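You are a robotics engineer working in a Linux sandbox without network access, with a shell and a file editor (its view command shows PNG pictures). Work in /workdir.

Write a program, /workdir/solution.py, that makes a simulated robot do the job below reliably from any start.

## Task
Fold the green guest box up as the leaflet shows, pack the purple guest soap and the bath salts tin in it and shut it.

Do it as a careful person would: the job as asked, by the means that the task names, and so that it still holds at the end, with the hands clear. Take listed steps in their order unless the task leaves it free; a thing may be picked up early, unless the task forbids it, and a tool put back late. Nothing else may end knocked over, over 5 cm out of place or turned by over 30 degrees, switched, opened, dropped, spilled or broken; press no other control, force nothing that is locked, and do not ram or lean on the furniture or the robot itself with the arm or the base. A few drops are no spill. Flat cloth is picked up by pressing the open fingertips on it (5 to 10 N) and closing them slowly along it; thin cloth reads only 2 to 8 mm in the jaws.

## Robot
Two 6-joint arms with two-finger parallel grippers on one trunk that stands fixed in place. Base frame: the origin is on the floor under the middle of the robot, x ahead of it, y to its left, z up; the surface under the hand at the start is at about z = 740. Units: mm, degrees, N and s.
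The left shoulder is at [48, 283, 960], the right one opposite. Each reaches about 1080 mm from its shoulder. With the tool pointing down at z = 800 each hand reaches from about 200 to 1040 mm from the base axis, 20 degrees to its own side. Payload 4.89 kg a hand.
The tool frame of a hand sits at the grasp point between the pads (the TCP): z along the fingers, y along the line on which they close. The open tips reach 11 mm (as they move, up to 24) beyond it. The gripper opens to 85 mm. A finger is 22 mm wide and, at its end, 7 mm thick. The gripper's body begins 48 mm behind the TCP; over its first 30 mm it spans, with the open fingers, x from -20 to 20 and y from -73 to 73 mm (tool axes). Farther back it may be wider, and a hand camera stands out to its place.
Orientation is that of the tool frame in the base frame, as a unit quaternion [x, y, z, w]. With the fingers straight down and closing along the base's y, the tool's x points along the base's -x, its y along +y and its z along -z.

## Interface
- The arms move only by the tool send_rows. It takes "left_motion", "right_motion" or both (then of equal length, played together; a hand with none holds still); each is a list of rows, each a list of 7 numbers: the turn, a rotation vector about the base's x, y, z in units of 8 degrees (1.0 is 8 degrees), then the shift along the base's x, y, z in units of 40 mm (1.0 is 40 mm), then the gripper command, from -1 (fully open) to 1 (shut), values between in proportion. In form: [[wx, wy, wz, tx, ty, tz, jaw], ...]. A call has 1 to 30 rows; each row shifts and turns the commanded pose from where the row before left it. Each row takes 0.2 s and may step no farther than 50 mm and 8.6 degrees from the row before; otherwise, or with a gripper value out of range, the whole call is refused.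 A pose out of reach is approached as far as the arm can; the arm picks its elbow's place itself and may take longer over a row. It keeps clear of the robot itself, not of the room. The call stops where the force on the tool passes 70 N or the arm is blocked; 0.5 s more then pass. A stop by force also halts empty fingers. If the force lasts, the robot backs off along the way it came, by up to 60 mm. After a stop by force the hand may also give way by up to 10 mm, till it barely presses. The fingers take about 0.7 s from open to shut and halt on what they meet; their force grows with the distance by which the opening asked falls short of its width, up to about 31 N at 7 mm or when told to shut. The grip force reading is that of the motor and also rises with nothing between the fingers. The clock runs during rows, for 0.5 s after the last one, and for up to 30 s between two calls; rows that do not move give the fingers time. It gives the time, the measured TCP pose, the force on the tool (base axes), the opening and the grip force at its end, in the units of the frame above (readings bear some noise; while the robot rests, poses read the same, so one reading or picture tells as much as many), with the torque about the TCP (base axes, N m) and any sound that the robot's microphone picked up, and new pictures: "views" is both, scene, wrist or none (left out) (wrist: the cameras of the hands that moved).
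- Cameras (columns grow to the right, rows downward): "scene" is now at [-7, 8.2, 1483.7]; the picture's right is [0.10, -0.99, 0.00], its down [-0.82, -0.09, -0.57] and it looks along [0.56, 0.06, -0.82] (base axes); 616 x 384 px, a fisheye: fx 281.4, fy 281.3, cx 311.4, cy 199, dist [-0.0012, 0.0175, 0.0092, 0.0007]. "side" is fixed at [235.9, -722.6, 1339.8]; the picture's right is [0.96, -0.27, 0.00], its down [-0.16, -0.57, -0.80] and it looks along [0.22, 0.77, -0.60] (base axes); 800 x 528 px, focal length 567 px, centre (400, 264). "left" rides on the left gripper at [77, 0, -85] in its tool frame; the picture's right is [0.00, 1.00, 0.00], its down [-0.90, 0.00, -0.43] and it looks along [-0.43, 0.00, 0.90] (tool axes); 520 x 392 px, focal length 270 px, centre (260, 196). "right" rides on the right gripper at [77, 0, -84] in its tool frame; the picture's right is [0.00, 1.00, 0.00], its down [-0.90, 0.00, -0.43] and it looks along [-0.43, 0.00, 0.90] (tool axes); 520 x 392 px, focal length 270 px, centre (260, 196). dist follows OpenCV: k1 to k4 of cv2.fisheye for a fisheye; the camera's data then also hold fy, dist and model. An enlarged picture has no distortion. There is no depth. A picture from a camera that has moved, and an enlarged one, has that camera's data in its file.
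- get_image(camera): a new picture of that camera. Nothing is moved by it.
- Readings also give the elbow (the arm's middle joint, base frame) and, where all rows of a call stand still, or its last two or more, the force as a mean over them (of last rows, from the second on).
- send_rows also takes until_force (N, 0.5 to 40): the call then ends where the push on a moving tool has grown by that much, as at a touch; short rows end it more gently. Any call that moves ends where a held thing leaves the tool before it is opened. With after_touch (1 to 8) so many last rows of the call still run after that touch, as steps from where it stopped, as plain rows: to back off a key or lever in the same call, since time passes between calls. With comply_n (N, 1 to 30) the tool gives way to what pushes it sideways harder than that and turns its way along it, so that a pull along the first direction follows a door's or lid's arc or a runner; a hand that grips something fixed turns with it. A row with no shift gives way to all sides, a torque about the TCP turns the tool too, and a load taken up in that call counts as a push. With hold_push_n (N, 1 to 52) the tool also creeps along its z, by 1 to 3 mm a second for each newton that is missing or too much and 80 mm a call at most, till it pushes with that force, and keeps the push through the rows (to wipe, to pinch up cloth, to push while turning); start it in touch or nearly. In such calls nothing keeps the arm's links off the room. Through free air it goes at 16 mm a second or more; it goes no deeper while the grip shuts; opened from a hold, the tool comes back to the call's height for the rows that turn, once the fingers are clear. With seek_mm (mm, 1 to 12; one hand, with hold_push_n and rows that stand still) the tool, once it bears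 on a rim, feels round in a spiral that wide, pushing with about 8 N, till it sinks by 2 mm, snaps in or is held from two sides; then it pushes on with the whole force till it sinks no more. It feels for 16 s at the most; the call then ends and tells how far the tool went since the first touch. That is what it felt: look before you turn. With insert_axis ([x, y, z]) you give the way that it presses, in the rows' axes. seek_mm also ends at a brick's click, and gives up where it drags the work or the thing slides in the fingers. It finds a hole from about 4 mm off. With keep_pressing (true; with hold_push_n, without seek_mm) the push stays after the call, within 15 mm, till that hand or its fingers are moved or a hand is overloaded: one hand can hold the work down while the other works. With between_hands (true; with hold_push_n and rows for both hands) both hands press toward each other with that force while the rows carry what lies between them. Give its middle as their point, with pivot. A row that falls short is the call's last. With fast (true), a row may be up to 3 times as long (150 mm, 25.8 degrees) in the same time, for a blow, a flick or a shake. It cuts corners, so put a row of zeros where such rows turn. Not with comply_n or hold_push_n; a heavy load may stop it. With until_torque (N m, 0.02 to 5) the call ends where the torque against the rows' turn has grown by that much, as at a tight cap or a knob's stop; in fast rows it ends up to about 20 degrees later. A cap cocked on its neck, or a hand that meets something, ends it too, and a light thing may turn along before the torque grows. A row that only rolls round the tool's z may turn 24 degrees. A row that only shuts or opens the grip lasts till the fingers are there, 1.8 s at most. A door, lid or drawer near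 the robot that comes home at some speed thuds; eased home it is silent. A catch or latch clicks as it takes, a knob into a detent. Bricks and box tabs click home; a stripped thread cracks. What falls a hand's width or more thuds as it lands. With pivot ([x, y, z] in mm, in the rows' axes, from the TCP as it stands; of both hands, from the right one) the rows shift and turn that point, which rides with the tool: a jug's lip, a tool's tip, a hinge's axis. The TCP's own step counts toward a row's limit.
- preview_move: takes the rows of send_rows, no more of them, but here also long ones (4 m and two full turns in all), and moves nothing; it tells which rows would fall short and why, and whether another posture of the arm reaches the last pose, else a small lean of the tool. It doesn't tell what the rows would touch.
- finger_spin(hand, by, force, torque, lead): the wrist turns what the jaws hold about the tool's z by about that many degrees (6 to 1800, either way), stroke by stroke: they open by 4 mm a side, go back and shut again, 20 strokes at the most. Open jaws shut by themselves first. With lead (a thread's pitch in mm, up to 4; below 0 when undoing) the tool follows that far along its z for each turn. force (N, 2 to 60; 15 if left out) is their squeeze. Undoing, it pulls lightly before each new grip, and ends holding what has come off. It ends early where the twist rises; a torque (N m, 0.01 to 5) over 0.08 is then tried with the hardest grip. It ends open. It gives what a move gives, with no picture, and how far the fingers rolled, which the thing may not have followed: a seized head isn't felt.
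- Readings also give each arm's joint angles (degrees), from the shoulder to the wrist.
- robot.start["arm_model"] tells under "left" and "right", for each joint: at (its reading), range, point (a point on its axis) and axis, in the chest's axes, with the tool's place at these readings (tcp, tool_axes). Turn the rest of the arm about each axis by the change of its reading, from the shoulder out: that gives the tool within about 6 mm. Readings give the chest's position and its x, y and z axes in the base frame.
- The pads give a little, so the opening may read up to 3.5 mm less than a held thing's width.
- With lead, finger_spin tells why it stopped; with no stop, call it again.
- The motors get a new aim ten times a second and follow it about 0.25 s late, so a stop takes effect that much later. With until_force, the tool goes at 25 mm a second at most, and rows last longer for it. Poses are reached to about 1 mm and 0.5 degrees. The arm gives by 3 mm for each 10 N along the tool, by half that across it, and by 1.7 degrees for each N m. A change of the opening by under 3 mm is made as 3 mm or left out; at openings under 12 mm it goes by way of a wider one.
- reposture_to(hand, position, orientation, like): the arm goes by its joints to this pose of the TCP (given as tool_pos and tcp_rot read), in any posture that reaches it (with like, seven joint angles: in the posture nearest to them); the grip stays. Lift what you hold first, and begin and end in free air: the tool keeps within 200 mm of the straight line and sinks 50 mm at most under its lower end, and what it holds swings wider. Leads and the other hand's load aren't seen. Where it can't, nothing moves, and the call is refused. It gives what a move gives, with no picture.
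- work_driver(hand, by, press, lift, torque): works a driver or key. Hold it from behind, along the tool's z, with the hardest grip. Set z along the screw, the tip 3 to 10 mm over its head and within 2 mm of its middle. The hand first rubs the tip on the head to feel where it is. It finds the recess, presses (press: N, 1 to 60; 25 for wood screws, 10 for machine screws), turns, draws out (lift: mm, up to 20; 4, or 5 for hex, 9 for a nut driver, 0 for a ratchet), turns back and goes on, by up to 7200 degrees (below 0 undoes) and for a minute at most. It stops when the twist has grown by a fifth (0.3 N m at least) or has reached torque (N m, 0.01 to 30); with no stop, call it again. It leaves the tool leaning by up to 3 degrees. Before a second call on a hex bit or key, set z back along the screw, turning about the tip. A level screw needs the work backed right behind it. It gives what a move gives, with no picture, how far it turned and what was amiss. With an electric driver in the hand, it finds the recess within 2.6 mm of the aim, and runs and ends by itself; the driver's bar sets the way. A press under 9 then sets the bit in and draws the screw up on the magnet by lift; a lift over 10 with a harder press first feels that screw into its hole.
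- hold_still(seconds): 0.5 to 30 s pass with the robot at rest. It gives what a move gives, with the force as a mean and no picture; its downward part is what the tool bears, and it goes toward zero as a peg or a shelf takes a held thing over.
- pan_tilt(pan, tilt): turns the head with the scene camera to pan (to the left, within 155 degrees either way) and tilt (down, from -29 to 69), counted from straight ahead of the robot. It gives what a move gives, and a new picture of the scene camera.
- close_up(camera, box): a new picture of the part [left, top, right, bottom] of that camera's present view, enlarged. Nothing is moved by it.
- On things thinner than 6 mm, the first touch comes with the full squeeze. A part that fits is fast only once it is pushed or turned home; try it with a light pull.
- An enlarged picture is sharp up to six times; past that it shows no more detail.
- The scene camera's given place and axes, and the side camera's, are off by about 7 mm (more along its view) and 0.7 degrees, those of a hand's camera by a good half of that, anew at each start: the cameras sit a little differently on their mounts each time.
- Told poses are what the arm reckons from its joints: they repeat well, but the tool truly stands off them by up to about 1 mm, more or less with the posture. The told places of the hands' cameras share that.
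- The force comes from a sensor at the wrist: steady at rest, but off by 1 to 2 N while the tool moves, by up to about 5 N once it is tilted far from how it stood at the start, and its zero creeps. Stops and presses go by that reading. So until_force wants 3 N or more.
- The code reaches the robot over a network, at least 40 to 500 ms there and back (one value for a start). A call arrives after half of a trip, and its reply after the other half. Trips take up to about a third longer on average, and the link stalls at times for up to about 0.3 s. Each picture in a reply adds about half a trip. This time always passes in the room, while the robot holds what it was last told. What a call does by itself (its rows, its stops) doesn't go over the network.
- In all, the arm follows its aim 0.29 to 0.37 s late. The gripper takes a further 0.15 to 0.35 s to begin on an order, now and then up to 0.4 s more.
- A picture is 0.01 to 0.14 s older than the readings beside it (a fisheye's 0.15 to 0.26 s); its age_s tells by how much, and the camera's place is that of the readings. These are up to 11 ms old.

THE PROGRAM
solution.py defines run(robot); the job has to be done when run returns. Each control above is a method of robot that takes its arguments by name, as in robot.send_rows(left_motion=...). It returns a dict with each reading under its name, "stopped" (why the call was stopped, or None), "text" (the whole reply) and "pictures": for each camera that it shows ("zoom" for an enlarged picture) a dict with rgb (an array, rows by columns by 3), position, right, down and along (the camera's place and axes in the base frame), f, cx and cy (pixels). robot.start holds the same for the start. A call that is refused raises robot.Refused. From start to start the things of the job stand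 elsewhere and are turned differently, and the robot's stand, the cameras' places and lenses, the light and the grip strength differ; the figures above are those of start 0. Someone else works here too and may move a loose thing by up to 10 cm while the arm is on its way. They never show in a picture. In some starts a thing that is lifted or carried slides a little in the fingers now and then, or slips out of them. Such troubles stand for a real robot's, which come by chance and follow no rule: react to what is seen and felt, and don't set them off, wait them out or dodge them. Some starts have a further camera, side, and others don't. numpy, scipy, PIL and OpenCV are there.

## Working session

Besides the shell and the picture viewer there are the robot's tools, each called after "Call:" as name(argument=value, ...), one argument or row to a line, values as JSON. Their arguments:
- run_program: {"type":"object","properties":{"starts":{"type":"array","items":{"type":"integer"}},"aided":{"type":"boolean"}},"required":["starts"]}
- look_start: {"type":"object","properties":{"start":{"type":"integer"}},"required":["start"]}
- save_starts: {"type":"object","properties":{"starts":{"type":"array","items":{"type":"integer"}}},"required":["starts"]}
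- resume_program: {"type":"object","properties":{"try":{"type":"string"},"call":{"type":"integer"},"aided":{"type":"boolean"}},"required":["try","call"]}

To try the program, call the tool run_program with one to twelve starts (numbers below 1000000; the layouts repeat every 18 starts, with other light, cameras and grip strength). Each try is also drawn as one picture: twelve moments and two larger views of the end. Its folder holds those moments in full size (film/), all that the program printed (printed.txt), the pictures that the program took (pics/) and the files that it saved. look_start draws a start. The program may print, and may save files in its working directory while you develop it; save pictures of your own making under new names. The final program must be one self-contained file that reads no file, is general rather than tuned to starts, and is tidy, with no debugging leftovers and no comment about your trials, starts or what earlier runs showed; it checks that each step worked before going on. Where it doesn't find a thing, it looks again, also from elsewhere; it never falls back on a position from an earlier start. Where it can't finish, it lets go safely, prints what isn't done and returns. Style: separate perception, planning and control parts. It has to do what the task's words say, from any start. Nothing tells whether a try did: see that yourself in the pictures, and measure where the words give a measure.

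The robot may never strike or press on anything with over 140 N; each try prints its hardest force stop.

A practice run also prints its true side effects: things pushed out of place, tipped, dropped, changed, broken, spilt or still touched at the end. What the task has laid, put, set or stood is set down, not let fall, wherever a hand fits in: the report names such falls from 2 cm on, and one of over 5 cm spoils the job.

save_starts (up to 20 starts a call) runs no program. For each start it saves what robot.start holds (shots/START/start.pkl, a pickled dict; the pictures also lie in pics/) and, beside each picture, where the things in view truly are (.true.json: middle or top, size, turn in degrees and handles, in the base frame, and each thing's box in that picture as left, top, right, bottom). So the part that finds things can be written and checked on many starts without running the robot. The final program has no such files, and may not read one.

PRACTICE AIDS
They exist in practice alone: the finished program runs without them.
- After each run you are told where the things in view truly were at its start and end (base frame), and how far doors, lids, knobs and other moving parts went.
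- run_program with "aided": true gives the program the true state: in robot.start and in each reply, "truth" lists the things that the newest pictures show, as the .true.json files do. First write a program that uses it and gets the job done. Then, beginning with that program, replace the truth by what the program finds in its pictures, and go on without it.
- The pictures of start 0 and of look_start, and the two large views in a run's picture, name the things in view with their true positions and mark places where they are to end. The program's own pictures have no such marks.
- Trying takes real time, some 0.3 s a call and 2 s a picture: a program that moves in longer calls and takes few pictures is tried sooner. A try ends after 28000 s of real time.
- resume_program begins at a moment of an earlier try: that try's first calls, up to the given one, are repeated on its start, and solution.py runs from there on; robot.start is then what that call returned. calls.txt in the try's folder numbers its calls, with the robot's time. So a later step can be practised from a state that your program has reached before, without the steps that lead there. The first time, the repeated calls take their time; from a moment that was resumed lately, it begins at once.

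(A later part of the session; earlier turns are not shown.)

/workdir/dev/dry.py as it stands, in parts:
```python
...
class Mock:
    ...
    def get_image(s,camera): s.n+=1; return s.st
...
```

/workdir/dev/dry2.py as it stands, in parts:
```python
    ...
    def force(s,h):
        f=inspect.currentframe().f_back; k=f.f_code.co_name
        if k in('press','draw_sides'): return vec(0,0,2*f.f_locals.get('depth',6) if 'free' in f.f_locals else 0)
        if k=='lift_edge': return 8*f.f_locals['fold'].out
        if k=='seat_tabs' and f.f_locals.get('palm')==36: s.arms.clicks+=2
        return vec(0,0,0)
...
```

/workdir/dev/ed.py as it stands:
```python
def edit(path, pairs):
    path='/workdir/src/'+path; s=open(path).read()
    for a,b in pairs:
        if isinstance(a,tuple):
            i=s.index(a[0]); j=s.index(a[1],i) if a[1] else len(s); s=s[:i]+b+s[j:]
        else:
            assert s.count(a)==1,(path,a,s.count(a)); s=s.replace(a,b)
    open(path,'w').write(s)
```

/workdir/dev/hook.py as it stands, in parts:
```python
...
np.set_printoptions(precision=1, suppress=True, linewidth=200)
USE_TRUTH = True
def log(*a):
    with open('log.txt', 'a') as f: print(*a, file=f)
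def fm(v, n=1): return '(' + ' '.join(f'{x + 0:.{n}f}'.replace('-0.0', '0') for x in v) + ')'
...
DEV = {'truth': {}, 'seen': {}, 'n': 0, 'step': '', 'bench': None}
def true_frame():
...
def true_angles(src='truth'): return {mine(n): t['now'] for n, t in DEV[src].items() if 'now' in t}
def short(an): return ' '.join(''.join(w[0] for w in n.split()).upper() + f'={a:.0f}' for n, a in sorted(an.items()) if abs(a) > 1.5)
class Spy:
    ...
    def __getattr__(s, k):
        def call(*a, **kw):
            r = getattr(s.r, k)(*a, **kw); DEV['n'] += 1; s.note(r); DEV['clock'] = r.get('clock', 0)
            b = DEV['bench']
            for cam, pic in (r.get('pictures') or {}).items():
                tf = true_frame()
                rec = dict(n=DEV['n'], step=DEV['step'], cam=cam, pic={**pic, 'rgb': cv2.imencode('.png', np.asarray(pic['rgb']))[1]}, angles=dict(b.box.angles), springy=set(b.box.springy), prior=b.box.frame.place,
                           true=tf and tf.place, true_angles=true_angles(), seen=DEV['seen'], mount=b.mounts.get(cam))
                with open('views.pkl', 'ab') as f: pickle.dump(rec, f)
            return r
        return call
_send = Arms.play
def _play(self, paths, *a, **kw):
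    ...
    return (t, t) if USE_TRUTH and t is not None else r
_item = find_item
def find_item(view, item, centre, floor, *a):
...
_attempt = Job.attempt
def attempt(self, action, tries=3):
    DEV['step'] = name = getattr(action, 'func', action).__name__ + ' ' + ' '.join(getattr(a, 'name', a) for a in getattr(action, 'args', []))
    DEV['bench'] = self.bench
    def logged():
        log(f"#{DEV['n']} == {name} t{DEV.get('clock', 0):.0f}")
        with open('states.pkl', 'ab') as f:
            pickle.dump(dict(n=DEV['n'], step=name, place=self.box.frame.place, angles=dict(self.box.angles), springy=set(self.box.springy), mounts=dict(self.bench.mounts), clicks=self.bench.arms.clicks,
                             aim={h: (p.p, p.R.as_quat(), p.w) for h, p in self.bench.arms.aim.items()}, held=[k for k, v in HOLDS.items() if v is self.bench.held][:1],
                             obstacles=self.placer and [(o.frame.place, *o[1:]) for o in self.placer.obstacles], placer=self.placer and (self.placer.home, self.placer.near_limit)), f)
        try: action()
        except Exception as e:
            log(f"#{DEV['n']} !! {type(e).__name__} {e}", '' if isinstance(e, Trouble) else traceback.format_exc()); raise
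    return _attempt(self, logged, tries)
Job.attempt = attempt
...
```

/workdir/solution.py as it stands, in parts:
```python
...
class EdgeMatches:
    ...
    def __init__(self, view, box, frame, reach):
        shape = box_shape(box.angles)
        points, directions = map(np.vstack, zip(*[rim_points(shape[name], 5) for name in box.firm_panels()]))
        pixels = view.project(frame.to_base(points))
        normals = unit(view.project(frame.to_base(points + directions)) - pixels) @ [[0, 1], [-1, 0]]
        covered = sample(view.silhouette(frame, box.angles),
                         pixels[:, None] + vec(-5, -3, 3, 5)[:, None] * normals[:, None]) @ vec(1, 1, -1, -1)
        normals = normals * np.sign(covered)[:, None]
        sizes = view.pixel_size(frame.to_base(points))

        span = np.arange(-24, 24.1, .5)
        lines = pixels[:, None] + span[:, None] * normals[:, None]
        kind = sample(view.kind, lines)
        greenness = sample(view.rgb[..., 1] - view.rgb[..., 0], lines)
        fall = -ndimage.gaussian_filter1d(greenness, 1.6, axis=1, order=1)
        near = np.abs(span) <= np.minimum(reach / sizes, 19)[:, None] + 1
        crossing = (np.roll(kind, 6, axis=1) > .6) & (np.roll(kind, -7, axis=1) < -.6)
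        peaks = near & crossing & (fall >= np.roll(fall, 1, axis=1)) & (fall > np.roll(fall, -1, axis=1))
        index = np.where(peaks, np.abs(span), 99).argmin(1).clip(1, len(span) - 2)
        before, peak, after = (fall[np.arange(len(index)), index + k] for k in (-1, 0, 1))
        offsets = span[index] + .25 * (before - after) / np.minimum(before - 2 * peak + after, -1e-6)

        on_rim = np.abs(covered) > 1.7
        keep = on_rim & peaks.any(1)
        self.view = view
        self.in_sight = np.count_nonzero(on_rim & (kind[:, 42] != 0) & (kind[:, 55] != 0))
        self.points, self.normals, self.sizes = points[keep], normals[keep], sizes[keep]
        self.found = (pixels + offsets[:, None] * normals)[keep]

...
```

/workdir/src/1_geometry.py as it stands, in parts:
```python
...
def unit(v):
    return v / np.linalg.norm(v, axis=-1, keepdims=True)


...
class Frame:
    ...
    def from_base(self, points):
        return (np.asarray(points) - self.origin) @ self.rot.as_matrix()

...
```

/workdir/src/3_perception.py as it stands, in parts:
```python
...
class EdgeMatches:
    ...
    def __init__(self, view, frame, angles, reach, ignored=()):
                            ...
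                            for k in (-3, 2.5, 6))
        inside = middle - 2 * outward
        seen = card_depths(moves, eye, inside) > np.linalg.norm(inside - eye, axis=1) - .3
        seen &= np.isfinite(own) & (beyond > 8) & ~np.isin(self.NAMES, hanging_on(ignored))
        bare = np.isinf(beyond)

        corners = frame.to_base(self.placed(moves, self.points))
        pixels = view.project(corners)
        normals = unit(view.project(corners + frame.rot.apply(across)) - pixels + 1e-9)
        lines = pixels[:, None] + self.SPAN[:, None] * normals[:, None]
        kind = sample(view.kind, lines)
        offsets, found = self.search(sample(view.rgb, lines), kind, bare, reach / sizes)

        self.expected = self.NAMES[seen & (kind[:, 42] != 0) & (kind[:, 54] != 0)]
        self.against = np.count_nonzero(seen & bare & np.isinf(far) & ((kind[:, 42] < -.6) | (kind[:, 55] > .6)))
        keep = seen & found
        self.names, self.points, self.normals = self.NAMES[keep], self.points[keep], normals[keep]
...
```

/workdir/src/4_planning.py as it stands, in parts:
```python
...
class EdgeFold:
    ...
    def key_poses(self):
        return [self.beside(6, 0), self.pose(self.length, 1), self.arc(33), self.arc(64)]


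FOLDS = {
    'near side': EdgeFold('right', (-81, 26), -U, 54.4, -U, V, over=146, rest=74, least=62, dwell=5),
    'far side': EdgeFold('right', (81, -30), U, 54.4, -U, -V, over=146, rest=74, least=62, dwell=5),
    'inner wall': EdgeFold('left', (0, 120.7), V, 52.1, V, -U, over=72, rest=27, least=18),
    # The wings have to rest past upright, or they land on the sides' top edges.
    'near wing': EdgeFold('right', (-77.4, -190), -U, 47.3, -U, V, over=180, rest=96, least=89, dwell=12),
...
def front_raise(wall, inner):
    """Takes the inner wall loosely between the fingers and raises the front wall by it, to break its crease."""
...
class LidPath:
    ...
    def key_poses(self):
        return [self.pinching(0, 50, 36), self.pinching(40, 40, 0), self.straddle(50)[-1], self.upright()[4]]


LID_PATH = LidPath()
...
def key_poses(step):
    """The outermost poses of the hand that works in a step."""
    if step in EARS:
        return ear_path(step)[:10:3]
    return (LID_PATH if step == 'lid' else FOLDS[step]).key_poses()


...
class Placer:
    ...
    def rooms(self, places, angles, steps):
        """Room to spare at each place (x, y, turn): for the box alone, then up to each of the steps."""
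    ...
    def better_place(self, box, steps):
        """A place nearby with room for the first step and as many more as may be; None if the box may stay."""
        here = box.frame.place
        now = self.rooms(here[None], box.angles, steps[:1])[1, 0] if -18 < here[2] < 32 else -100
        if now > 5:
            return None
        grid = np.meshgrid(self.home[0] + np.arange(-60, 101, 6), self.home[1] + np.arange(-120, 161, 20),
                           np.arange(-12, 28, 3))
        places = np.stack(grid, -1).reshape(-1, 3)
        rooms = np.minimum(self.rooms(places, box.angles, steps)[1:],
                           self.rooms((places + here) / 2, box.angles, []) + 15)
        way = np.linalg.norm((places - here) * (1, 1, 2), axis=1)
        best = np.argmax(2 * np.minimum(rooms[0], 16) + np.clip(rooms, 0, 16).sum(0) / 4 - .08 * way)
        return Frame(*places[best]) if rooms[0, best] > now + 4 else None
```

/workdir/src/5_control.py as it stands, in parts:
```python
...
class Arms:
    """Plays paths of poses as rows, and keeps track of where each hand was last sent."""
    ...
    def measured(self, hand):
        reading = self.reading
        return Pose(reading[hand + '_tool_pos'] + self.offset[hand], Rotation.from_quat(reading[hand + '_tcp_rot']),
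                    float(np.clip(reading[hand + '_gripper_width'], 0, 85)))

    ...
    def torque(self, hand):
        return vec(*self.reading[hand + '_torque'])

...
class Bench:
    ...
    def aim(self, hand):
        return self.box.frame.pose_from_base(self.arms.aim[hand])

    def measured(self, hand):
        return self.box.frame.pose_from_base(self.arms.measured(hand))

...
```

```bash
cd /workdir; python3 - <<'EOF'
exec(open('dev/ed.py').read())
edit('1_geometry.py',[("return v / np.linalg.norm(v, axis=-1, keepdims=True)","return v / (np.linalg.norm(v, axis=-1, keepdims=True) + 1e-12)")])
edit('3_perception.py',[(" - pixels + 1e-9)"," - pixels)")])
edit('4_planning.py',[("""    return (LID_PATH if step == 'lid' else FOLDS[step]).key_poses()
""","""    if step == 'lid':
        return LID_PATH.key_poses()
    return FOLDS[step].key_poses() + (front_raise(0, 27)[:2] if step == 'inner wall' else [])
"""),("if now > 5:","if now > 9:"),("2 * np.minimum(rooms[0], 16) + np.clip(rooms, 0, 16).sum(0) / 4","2 * np.minimum(rooms[0], 20) + np.clip(rooms, 0, 20).sum(0) / 4")])
s=open('dev/hook.py').read()
a=s.index('_send = Arms.play'); b=s.index('_item = find_item')
s=s[:a]+'''PROBE = ('shut_lid', 'draw_sides', 'roll_front_wall')
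_send = Arms.play
def _play(self, paths, *a, **kw):
    import sys
    f = sys._getframe(1); direct = True
    while f.f_code.co_name in ('play', 'move', 'travel', '_play'): direct &= f.f_code.co_name != 'travel'; f = f.f_back
    r = _send(self, paths, *a, **kw); b = DEV['bench']; msg = ''
    for h in paths:
        m, c = b.measured(h), b.aim(h)
        msg += f" {h[0].upper()}{fm(m.tips)} e{fm(m.p - c.p)} F{fm(b.force(h), 0)} w{m.w:.1f}"
        if f.f_code.co_name in ('drag', 'press'): msg += f' T{self.torque(h) @ self.aim[h].R.apply(U):.2f}'
    extra = [l[:150] for l in self.reading['text'].split('\\n') if l and not re.match(r'(clock|(left|right)_\\w+( angles)?:|chest|head|stops so far)', l)]
    n = DEV['n']
    if f.f_code.co_name in PROBE and direct and DEV['truth']:
        self.robot.get_image(camera='scene'); tf = true_frame()
        extra += ['|', short(true_angles('seen')), tf and fm(np.r_[b.box.frame.from_base(tf.origin)[:2], tf.place[2] - b.box.frame.place[2]]), *[f"TILT{t['tilt']}" for k, t in DEV['seen'].items() if k == 'green guest box' and t['tilt']]]
    log(f"  #{n} {f.f_code.co_name} t{DEV['clock']:.0f}{msg}", r or '', *extra)
    return r
Arms.play = _play
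_locate = locate_box
def locate_box(view, box, held):
    t0 = time.process_time(); s = _locate(view, box, held); tf = true_frame(); f = s and s.frame
    ref = tf or box.frame
    err = f and np.r_[ref.from_base(f.origin)[:2], f.place[2] - ref.place[2]]
    log(f"#{DEV['n']} LOC", 'FAIL' if not f else ('err' if tf else 'moved') + fm(err), 'truemoved' + fm(np.r_[box.frame.from_base(tf.origin)[:2], tf.place[2] - box.frame.place[2]]) if tf else '', short(true_angles('seen')),
        *[f"TILT{t['tilt']}" for n, t in DEV['seen'].items() if n == 'green guest box' and t['tilt']], f'{time.process_time() - t0:.1f}s')
    return s
_range = crease_angles
def crease_angles(view, box, ranges):
    t0 = time.process_time(); r = _range(view, box, ranges)
    log(f"#{DEV['n']} RANGE", *[f"{k} {r[k] if r else -1:.0f} true {true_angles().get(k)}" for k in ranges], f'{time.process_time() - t0:.1f}s')
    return r
'''+s[b:]
s=s.replace("springy=set(b.box.springy)","unsure=set(b.box.unsure), held=bool(b.held), offset=b.arms.offset.get(cam)").replace("springy=set(self.box.springy)","unsure=set(self.box.unsure), offset=dict(self.bench.arms.offset)").replace("USE_TRUTH = True\n","TRIES = 2\n").replace("_attempt(self, logged, tries)","_attempt(self, logged, min(tries, TRIES))")
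open('dev/hook.py','w').write(s)
EOF
(python3 dev/dry2.py 0 1 2 3 4 5 6 7 8 > /tmp/d1.txt 2>&1 &  python3 dev/dry2.py 9 10 11 12 13 14 15 16 17 > /tmp/d2.txt 2>&1; wait); cat /tmp/d1.txt /tmp/d2.txt | sed 's/table 34 shut_lid.right link;//' | cut -c1-300
```

```text
0 [439. -79.  -1.] t=330 joint 8 near wing/right j2; arms 12 shut_lid/link/link2; leaflet 30 far side/right f-1;  near side:[  18. -120.   13.]
1 [ 392. -130.    3.] t=395 joint 8 near wing/right j2; arms 12 shut_lid/link/link2; leaflet 20 far wing/right f1;  near side:[ 6.  0. -6.] far side:[-30.   0.   0.] near back ear:[30. 20.  3.] inner wall:[ 12. -20.  -6.] near wing:[ 18. 100.  -6.] lid:[0. 0. 9.]
2 [343. -28.  -6.] t=337 joint 8 near wing/right j2; arms 12 shut_lid/link/link2; leaflet 25 far wing/right f-1;  near side:[ 30. -20.  -6.] near wing:[-24.  80.  21.]
3 [ 394. -116.   27.] t=319 joint 8 near wing/right j2; arms 12 shut_lid/link/link2; leaflet 15 far wing/right f-1; 
4 [ 408. -194.  -27.] t=329 joint 7 near wing/right j2; arms 12 shut_lid/link/link2; leaflet 26 far side/right f-1;  near side:[30.  0. 45.]
5 [ 400. -186.    7.] t=348 joint 5 near wing/right j2; arms 12 shut_lid/link/link2; leaflet 24 far wing/right f-1;  near back ear:[18. 20. 11.] far wing:[-6.  0. -9.]
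6 [ 362. -219.   19.] t=390 joint 7 near wing/right j2; arms 12 shut_lid/link/link2; leaflet 25 near front ear/right f-1;  near side:[ 12.  20. -22.] near back ear:[66. 20. -9.] inner wall:[-24. -40.   0.] near wing:[ 24. 160.   9.] far wing:[-54. -20.   3.]
7 [440. -99.   1.] t=326 joint 9 near wing/right j2; arms 12 shut_lid/link/link2; leaflet 61 far side/right f-1;  near side:[18.  0.  5.]
8 [ 388. -210.   -9.] t=339 joint 6 near wing/right j2; arms 12 shut_lid/link/link2; leaflet 7 far wing/right f-1;  near back ear:[-12. 100.  36.]
9 [401. -24.   8.] t=338 joint 6 near wing/right j2; arms 12 shut_lid/link/link2; leaflet 10 far wing/right link2;  far side:[ -12. -120.   19.]
10 [365. -28. -15.] t=329 joint 8 shut_lid/right j2; arms 12 shut_lid/link/link2; leaflet 19 far wing/right f-1;  near wing:[18. 40. 18.]
11 [430. -29. -27.] t=331 joint 8 near wing/right j2; arms 12 shut_lid/link/link2; leaflet 55 far side/right f1;  near side:[ 0.  0. 24.]
12 [ 346. -151.   -5.] t=354 joint 8 near wing/right j2; arms 12 shut_lid/link/link2; leaflet 26 inner wall/left f1;  near back ear:[66. 20. -4.] near wing:[ 18. 100.  -3.] lid:[0. 0. 9.]
13 [ 401. -231.   -7.] t=358 joint 7 near wing/right j2; arms 12 shut_lid/link/link2; leaflet 29 far wing/right f-1;  near back ear:[ 78. -20.  -2.] near wing:[-72. 100.  33.] far wing:[-12.   0.  -6.]
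14 [391. -32.  -1.] t=336 joint 7 Item(name='soap'/left j2; arms 12 shut_lid/link/link2; leaflet 21 far side/right f1;  near side:[12.  0. -2.] near wing:[12.  0.  9.]
15 [400. -30.   0.] t=337 joint 8 near wing/right j2; arms 12 shut_lid/link/link2; leaflet 17 far side/right f1;  near side:[12.  0. -6.] near wing:[12.  0.  6.]
16 [ 343. -212.   17.] t=348 joint 8 near wing/right j2; arms 12 shut_lid/link/link2; leaflet 21 far wing/right f-1;  near side:[ 24. 100.  10.] near wing:[-6. 60.  0.] far wing:[-6.  0. -3.]
17 [ 413. -187.   14.] t=340 joint 7 near wing/right j2; arms 12 shut_lid/link/link2; leaflet 23 far wing/right f1;  near back ear:[ 30. -80.   4.]
```

```bash
cd /workdir; ls; wc -l src/*; cat dev/build.sh; cat dev/hook.py
```

```text
__pycache__
dev
pics
runs
shots
solution.py
src
start0
  115 src/1_geometry.py
  150 src/2_box.py
  296 src/3_perception.py
  374 src/4_planning.py
  259 src/5_control.py
  304 src/6_job.py
 1498 total
#!/bin/sh
# build.sh [dev files...] : final program + optional dev hooks -> solution.py
cd /workdir; cat src/[1-6]_*.py "$@" > solution.py; python3 -m py_compile solution.py


# ================= DEV HOOK =================
import pickle, time, traceback
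np.set_printoptions(precision=1, suppress=True, linewidth=200)
TRIES = 2
def log(*a):
    with open('log.txt', 'a') as f: print(*a, file=f)
def fm(v, n=1): return '(' + ' '.join(f'{x + 0:.{n}f}'.replace('-0.0', '0') for x in v) + ')'
REF = {('green guest box', 'centre'): (0, 0), ('inside', 'top'): (0, -1.34), ('back wall', 'pivot'): (0, -62), ('front wall', 'pivot'): (0, 62), ('left side', 'pivot'): (81, 0), ('right side', 'pivot'): (-81, 0)}
FLAT = {'lid': ((0, -116.1), ['back wall']), 'lid flap': ((0, -232.95), ['back wall', 'lid']), 'left lid wing': ((77.4, -175.1), ['back wall', 'lid']), 'right lid wing': ((-77.4, -175.1), ['back wall', 'lid']),
        'wall top': ((0, 116.05), ['front wall']), 'inner wall': ((0, 120.7), ['front wall', 'wall top']), 'left back ear': ((108.7, -59.65), ['left side']), 'left front ear': ((108.7, 59.65), ['left side']),
        'right back ear': ((-108.7, -59.65), ['right side']), 'right front ear': ((-108.7, 59.65), ['right side'])}
def mine(n): return n.replace('left', 'far').replace('right', 'near').replace('lid wing', 'wing').replace('lid flap', 'flap')
DEV = {'truth': {}, 'seen': {}, 'n': 0, 'step': '', 'bench': None}
def true_frame():
    seen = DEV['seen']; P = []; Q = []
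    for (n, k), p in REF.items():
        if n in seen: P.append(p); Q.append(seen[n][k][:2])
    for n, (p, chain) in FLAT.items():
        if n in seen and all(abs(DEV['truth'].get(c, {'now': 9})['now']) < 3 for c in chain): P.append(p); Q.append(seen[n]['pivot'][:2])
    if len(P) < 2 or np.ptp(np.array(P), axis=0).max() < 50: return None
    P = np.array(P, float); Q = np.array(Q, float); p = P - P.mean(0); q = Q - Q.mean(0)
    a = np.degrees(np.arctan2((p[:, 0] * q[:, 1] - p[:, 1] * q[:, 0]).sum(), (p * q).sum()))
    return Frame(*(Q.mean(0) - turn(Z, a).apply([*P.mean(0), 0])[:2]), a)
def true_angles(src='truth'): return {mine(n): t['now'] for n, t in DEV[src].items() if 'now' in t}
def short(an): return ' '.join(''.join(w[0] for w in n.split()).upper() + f'={a:.0f}' for n, a in sorted(an.items()) if abs(a) > 1.5)
class Spy:
    def __init__(s, robot): s.r = robot; s.start = robot.start; s.Refused = robot.Refused; s.note(robot.start)
    def note(s, r):
        if r.get('truth'):
            DEV['seen'] = {t['name'].replace('green guest box ', ''): t for t in r['truth']}; DEV['truth'].update(DEV['seen'])
    def __getattr__(s, k):
        def call(*a, **kw):
            r = getattr(s.r, k)(*a, **kw); DEV['n'] += 1; s.note(r); DEV['clock'] = r.get('clock', 0)
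            b = DEV['bench']
            for cam, pic in (r.get('pictures') or {}).items():
                tf = true_frame()
                rec = dict(n=DEV['n'], step=DEV['step'], cam=cam, pic={**pic, 'rgb': cv2.imencode('.png', np.asarray(pic['rgb']))[1]}, angles=dict(b.box.angles), unsure=set(b.box.unsure), held=bool(b.held), offset=b.arms.offset.get(cam), prior=b.box.frame.place,
                           true=tf and tf.place, true_angles=true_angles(), seen=DEV['seen'], mount=b.mounts.get(cam))
                with open('views.pkl', 'ab') as f: pickle.dump(rec, f)
            return r
        return call
PROBE = ('shut_lid', 'draw_sides', 'roll_front_wall')
_send = Arms.play
def _play(self, paths, *a, **kw):
    import sys
    f = sys._getframe(1); direct = True
    while f.f_code.co_name in ('play', 'move', 'travel', '_play'): direct &= f.f_code.co_name != 'travel'; f = f.f_back
    r = _send(self, paths, *a, **kw); b = DEV['bench']; msg = ''
    for h in paths:
        m, c = b.measured(h), b.aim(h)
        msg += f" {h[0].upper()}{fm(m.tips)} e{fm(m.p - c.p)} F{fm(b.force(h), 0)} w{m.w:.1f}"
        if f.f_code.co_name in ('drag', 'press'): msg += f' T{self.torque(h) @ self.aim[h].R.apply(U):.2f}'
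    extra = [l[:150] for l in self.reading['text'].split('\n') if l and not re.match(r'(clock|(left|right)_\w+( angles)?:|chest|head|stops so far)', l)]
    n = DEV['n']
    if f.f_code.co_name in PROBE and direct and DEV['truth']:
        self.robot.get_image(camera='scene'); tf = true_frame()
        extra += ['|', short(true_angles('seen')), tf and fm(np.r_[b.box.frame.from_base(tf.origin)[:2], tf.place[2] - b.box.frame.place[2]]), *[f"TILT{t['tilt']}" for k, t in DEV['seen'].items() if k == 'green guest box' and t['tilt']]]
    log(f"  #{n} {f.f_code.co_name} t{DEV['clock']:.0f}{msg}", r or '', *extra)
    return r
Arms.play = _play
_locate = locate_box
def locate_box(view, box, held):
    t0 = time.process_time(); s = _locate(view, box, held); tf = true_frame(); f = s and s.frame
    ref = tf or box.frame
    err = f and np.r_[ref.from_base(f.origin)[:2], f.place[2] - ref.place[2]]
    log(f"#{DEV['n']} LOC", 'FAIL' if not f else ('err' if tf else 'moved') + fm(err), 'truemoved' + fm(np.r_[box.frame.from_base(tf.origin)[:2], tf.place[2] - box.frame.place[2]]) if tf else '', short(true_angles('seen')),
        *[f"TILT{t['tilt']}" for n, t in DEV['seen'].items() if n == 'green guest box' and t['tilt']], f'{time.process_time() - t0:.1f}s')
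    return s
_range = crease_angles
def crease_angles(view, box, ranges):
    t0 = time.process_time(); r = _range(view, box, ranges)
    log(f"#{DEV['n']} RANGE", *[f"{k} {r[k] if r else -1:.0f} true {true_angles().get(k)}" for k in ranges], f'{time.process_time() - t0:.1f}s')
    return r
_item = find_item
def find_item(view, item, centre, floor, *a):
    f = _item(view, item, centre, floor, *a); t = DEV['seen'].get('purple guest soap' if item is SOAP else 'bath salts tin')
    log(f"#{DEV['n']} ITEM {item.name} floor {floor}", f and (fm(f.place - [*t['centre'][:2], t['yaw']]) if t else fm(f.place)), t and ('true', fm(DEV['bench'].box.frame.from_base(t['centre'])), t['tilt']))
    return f
_cal = Job.calibrate
def calibrate(self, hand):
    _cal(self, hand); tf = true_frame()
    log(f"#{DEV['n']} CAL {hand} mount", np.round(self.bench.mounts[hand], 2).tolist(), 'frame', fm(self.box.frame.place), tf and 'err' + fm(self.box.frame.place - tf.place))
Job.calibrate = calibrate
_drag = Bench.drag
def drag(self, hand, goal):
    log(f"#{DEV['n']} DRAG {hand}", fm(goal.place - self.box.frame.place)); _drag(self, hand, goal)
Bench.drag = drag
_attempt = Job.attempt
def attempt(self, action, tries=3):
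    DEV['step'] = name = getattr(action, 'func', action).__name__ + ' ' + ' '.join(getattr(a, 'name', a) for a in getattr(action, 'args', []))
    DEV['bench'] = self.bench
    def logged():
        log(f"#{DEV['n']} == {name} t{DEV.get('clock', 0):.0f}")
        with open('states.pkl', 'ab') as f:
            pickle.dump(dict(n=DEV['n'], step=name, place=self.box.frame.place, angles=dict(self.box.angles), unsure=set(self.box.unsure), offset=dict(self.bench.arms.offset), mounts=dict(self.bench.mounts), clicks=self.bench.arms.clicks,
                             aim={h: (p.p, p.R.as_quat(), p.w) for h, p in self.bench.arms.aim.items()}, held=[k for k, v in HOLDS.items() if v is self.bench.held][:1],
                             obstacles=self.placer and [(o.frame.place, *o[1:]) for o in self.placer.obstacles], placer=self.placer and (self.placer.home, self.placer.near_limit)), f)
        try: action()
        except Exception as e:
            log(f"#{DEV['n']} !! {type(e).__name__} {e}", '' if isinstance(e, Trouble) else traceback.format_exc()); raise
    return _attempt(self, logged, min(tries, TRIES))
Job.attempt = attempt
_run = run
def run(robot): _run(Spy(robot))
```

```bash
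cd /workdir; cat src/1_geometry.py src/2_box.py
```

```text
"""Folds the green guest box as its leaflet shows, packs the soap and the tin, and shuts it.

Parts: geometry, the box, perception, planning, control, the job.
Units are mm, degrees and newtons. Most poses are given in the box's own frame: the origin lies
on the table under the middle of the base, u points to the far side, v to the front wall, z up.
"""
import re
from functools import partial
from itertools import product
from typing import NamedTuple

import cv2
import numpy as np
from scipy import ndimage, optimize
from scipy.spatial.transform import Rotation

# ======================================================================================
# Geometry
# ======================================================================================

U, V, Z = np.eye(3)
TABLE = 740.0
HANDS = ('left', 'right')


class Trouble(Exception):
    """A step did not work."""


def vec(*values):
    return np.array(values, float)


def unit(v):
    return v / (np.linalg.norm(v, axis=-1, keepdims=True) + 1e-12)


def sind(angle):
    return np.sin(np.radians(angle))


def cosd(angle):
    return np.cos(np.radians(angle))


def turn(axis, angle):
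    return Rotation.from_rotvec(np.radians(angle) * axis)


def finger_reach(opening):
    """How far the fingertips stand beyond the TCP; they swing on an arc as they close."""
    return np.sqrt(59.4 ** 2 - (opening / 2 - 5.33) ** 2) - 35.3


class Pose(NamedTuple):
    """Place and orientation of a TCP, and the opening of the jaws."""
    p: np.ndarray
    R: Rotation
    w: float

    @property
    def tips(self):
        return self.p + self.R.apply(Z) * finger_reach(self.w)

    def moved(self, shift):
        return self._replace(p=self.p + shift)

    def backed(self, distance):
        return self.moved(-distance * self.R.apply(Z))

    def opened(self, opening):
        return self._replace(w=opening)

    def at_height(self, z):
        return self.moved((z - self.tips[2]) * Z)


class Frame:
    """A place on the table: x, y and turn in the robot's base frame."""

    def __init__(self, x, y, yaw):
        self.place = vec(x, y, yaw)
        self.origin = vec(x, y, TABLE)
        self.rot = turn(Z, yaw)

    def to_base(self, points):
        return self.origin + np.asarray(points) @ self.rot.as_matrix().T

    def from_base(self, points):
        return (np.asarray(points) - self.origin) @ self.rot.as_matrix()

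    def pose_to_base(self, pose):
        return Pose(self.to_base(pose.p), self.rot * pose.R, pose.w)

    def pose_from_base(self, pose):
        return Pose(self.from_base(pose.p), self.rot.inv() * pose.R, pose.w)


ON_TABLE = Frame(0, 0, 0)


class Obstacle(NamedTuple):
    """A rectangle on the table that the box and the hands keep off."""
    frame: Frame
    half: np.ndarray
    height: float
    recedes: float

    def gap(self, points):
        local = self.frame.from_base(points)
        over = np.abs(local[..., :2]) - self.half
        gap = np.linalg.norm(np.maximum(over, 0), axis=-1) + np.minimum(over.max(-1), 0)
        return np.where(local[..., 2] > self.height, np.inf, gap + self.recedes * local[..., 2])


# ======================================================================================
# The box
# ======================================================================================

CARD = 1.5
WALL = 54.1
LID = 116.9


class Panel(NamedTuple):
    """A piece of the flat blank: what it hangs on, its crease, and its outline."""
    parent: str
    hinge: np.ndarray
    out: np.ndarray
    outline: list


def mirrored(half):
    return half + [(-u, v) for u, v in reversed(half)]


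def blank_panels():
    panels = {
        'base': Panel('', vec(0, 0, 0), U, mirrored([(81, -62), (81, 62)])),
        'front wall': Panel('base', vec(0, 62, 0), V, mirrored([(81.7, 62), (81.7, 116)])),
        'wall top': Panel('front wall', vec(0, 116, 0), V, mirrored([(78.6, 116), (78.6, 120.7)])),
        'inner wall': Panel('wall top', vec(0, 120.7, 0), V, mirrored([(78.6, 120.7), (75.6, 172.8)])),
        'back wall': Panel('base', vec(0, -62, 0), -V, mirrored([(81, -62), (81, -116.1)])),
        'lid': Panel('back wall', vec(0, -116.1, 0), -V, mirrored([(77.6, -116.1), (77.6, -233)])),
        'flap': Panel('lid', vec(0, -233, 0), -V, mirrored([(73.1, -233), (61.2, -280)])),
    }
    side = [(81, -59.6), (135, -59.6), (135, 59.6), (81, 59.6)]
    ear = [(83.9, 59.6), (133.4, 59.6), (133.4, 99), (123.7, 119), (83.9, 119)]
    tab = [(30, 172.8), (61, 172.8), (61, 175), (30, 175)]
    wing = [(77.4, -121.2), (87.9, -124.2), (97.3, -130.8), (105.9, -140.5), (115.7, -155.5),
            (124.3, -173), (124.3, -210.3), (77.4, -228.5)]
    for where, su in (('near', -1), ('far', 1)):
        panels[where + ' side'] = Panel('base', 81 * su * U, su * U, [(su * u, v) for u, v in side])
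        panels[where + ' wing'] = Panel('lid', 77.4 * su * U, su * U, [(su * u, v) for u, v in wing])
        panels[where + ' tab'] = Panel('inner wall', 172.8 * V, V, [(su * u, v) for u, v in tab])
        for end, sv in ((' back ear', -1), (' front ear', 1)):
            panels[where + end] = Panel(where + ' side', 59.6 * sv * V, sv * V,
                                        [(su * u, sv * v) for u, v in ear])
    return panels


PANELS = blank_panels()
SLOTS = [[(su * u, v) for u, v in ((26.3, 55), (63.2, 55), (63.2, 59), (26.3, 59))] for su in (-1, 1)]


def panel_moves(angles):
    """For each panel, the turn and the shift that take it from the flat blank to where it stands."""
    moves = {'base': (np.eye(3), np.zeros(3))}
    for name, panel in list(PANELS.items())[1:]:
        R, shift = moves[name] = moves[panel.parent]
        if angles.get(name):
            fold = turn(np.cross(panel.out, Z), angles[name]).as_matrix()
            pivot = panel.hinge + CARD / 2 * Z
            moves[name] = R @ fold, shift + R @ (pivot - fold @ pivot)
    return moves


def raised(outline, z=CARD / 2):
    return np.column_stack([outline, np.full(len(outline), z)])


def box_shape(angles):
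    """Outlines of all panels, folded by the given angles."""
    return {name: raised(PANELS[name].outline) @ R.T + shift for name, (R, shift) in panel_moves(angles).items()}


def rim_points(outline, spacing):
    """Points along an outline, clear of its corners, and the way out of the outline at each."""
    points, outward = [], []
    for a, b in zip(outline, np.roll(outline, -1, axis=0)):
        count = int(np.linalg.norm(b - a) / spacing)
        normal = unit(np.cross(b - a, Z))
        points += [a + (b - a) * (i + .5) / count for i in range(count)]
        outward += [normal * np.sign(normal @ (a - outline.mean(0)))] * count
    return np.reshape(points, (-1, 3)), np.reshape(outward, (-1, 3))


def within(outline, points):
    """Whether points lie inside a convex outline."""
    corners = np.asarray(outline)
    edges = np.roll(corners, -1, axis=0) - corners
    offsets = points[:, None, :2] - corners
    sides = edges[:, 0] * offsets[..., 1] - edges[:, 1] * offsets[..., 0]
    return (sides > 0).all(1) | (sides < 0).all(1)


def edge_points():
    """Points along the flat panels' outlines and the slots: their panel, place and way off the panel."""
    rims = [(name, *rim_points(raised(panel.outline), 5)) for name, panel in PANELS.items()]
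    for slot in SLOTS:
        points, outward = rim_points(raised(slot), 3)
        rims.append(('base', points, -outward))
    return (np.concatenate([[name] * len(points) for name, points, _ in rims]),
            np.vstack([rim[1] for rim in rims]), np.vstack([rim[2] for rim in rims]))


def hanging_on(creases):
    """The panels that move with any of the creases."""
    names = list(creases)
    for name, panel in PANELS.items():
        if panel.parent in names:
            names.append(name)
    return names


def card_depths(moves, eye, points):
    """How far from the eye each line of sight through the points first meets card."""
    nearest = np.full(len(points), np.inf)
    for name, (R, shift) in moves.items():
        start, rays = (eye - shift) @ R, unit(points - eye) @ R
        depths = (CARD / 2 - start[2]) / (rays[:, 2] + 1e-12)
        spots = start + depths[:, None] * rays
        hit = (depths > 0) & within(PANELS[name].outline, spots)
        if name == 'base':
            hit &= ~np.any([within(slot, spots) for slot in SLOTS], axis=0)
        nearest[hit] = np.minimum(nearest, depths)[hit]
    return nearest


class BoxState:
    """Where the box lies, how its folded creases stand, and which have not been seen since they were worked."""

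    def __init__(self, frame):
        self.frame = frame
        self.angles = {}
        self.unsure = set()


LOCKED = {'near side': 91, 'far side': 91, 'near front ear': 90, 'far front ear': 90,
          'front wall': 90, 'wall top': 87, 'inner wall': 93}
SHUT = {'back wall': 89, 'lid': 91, 'flap': 88, 'near wing': 92, 'far wing': 92}


class Item(NamedTuple):
    """A thing to pack: its length, the width across which it is gripped, and its height."""
    name: str
    length: float
    width: float
    height: float


SOAP = Item('soap', 72, 46, 18)
TIN = Item('tin', 50, 50, 19)
```

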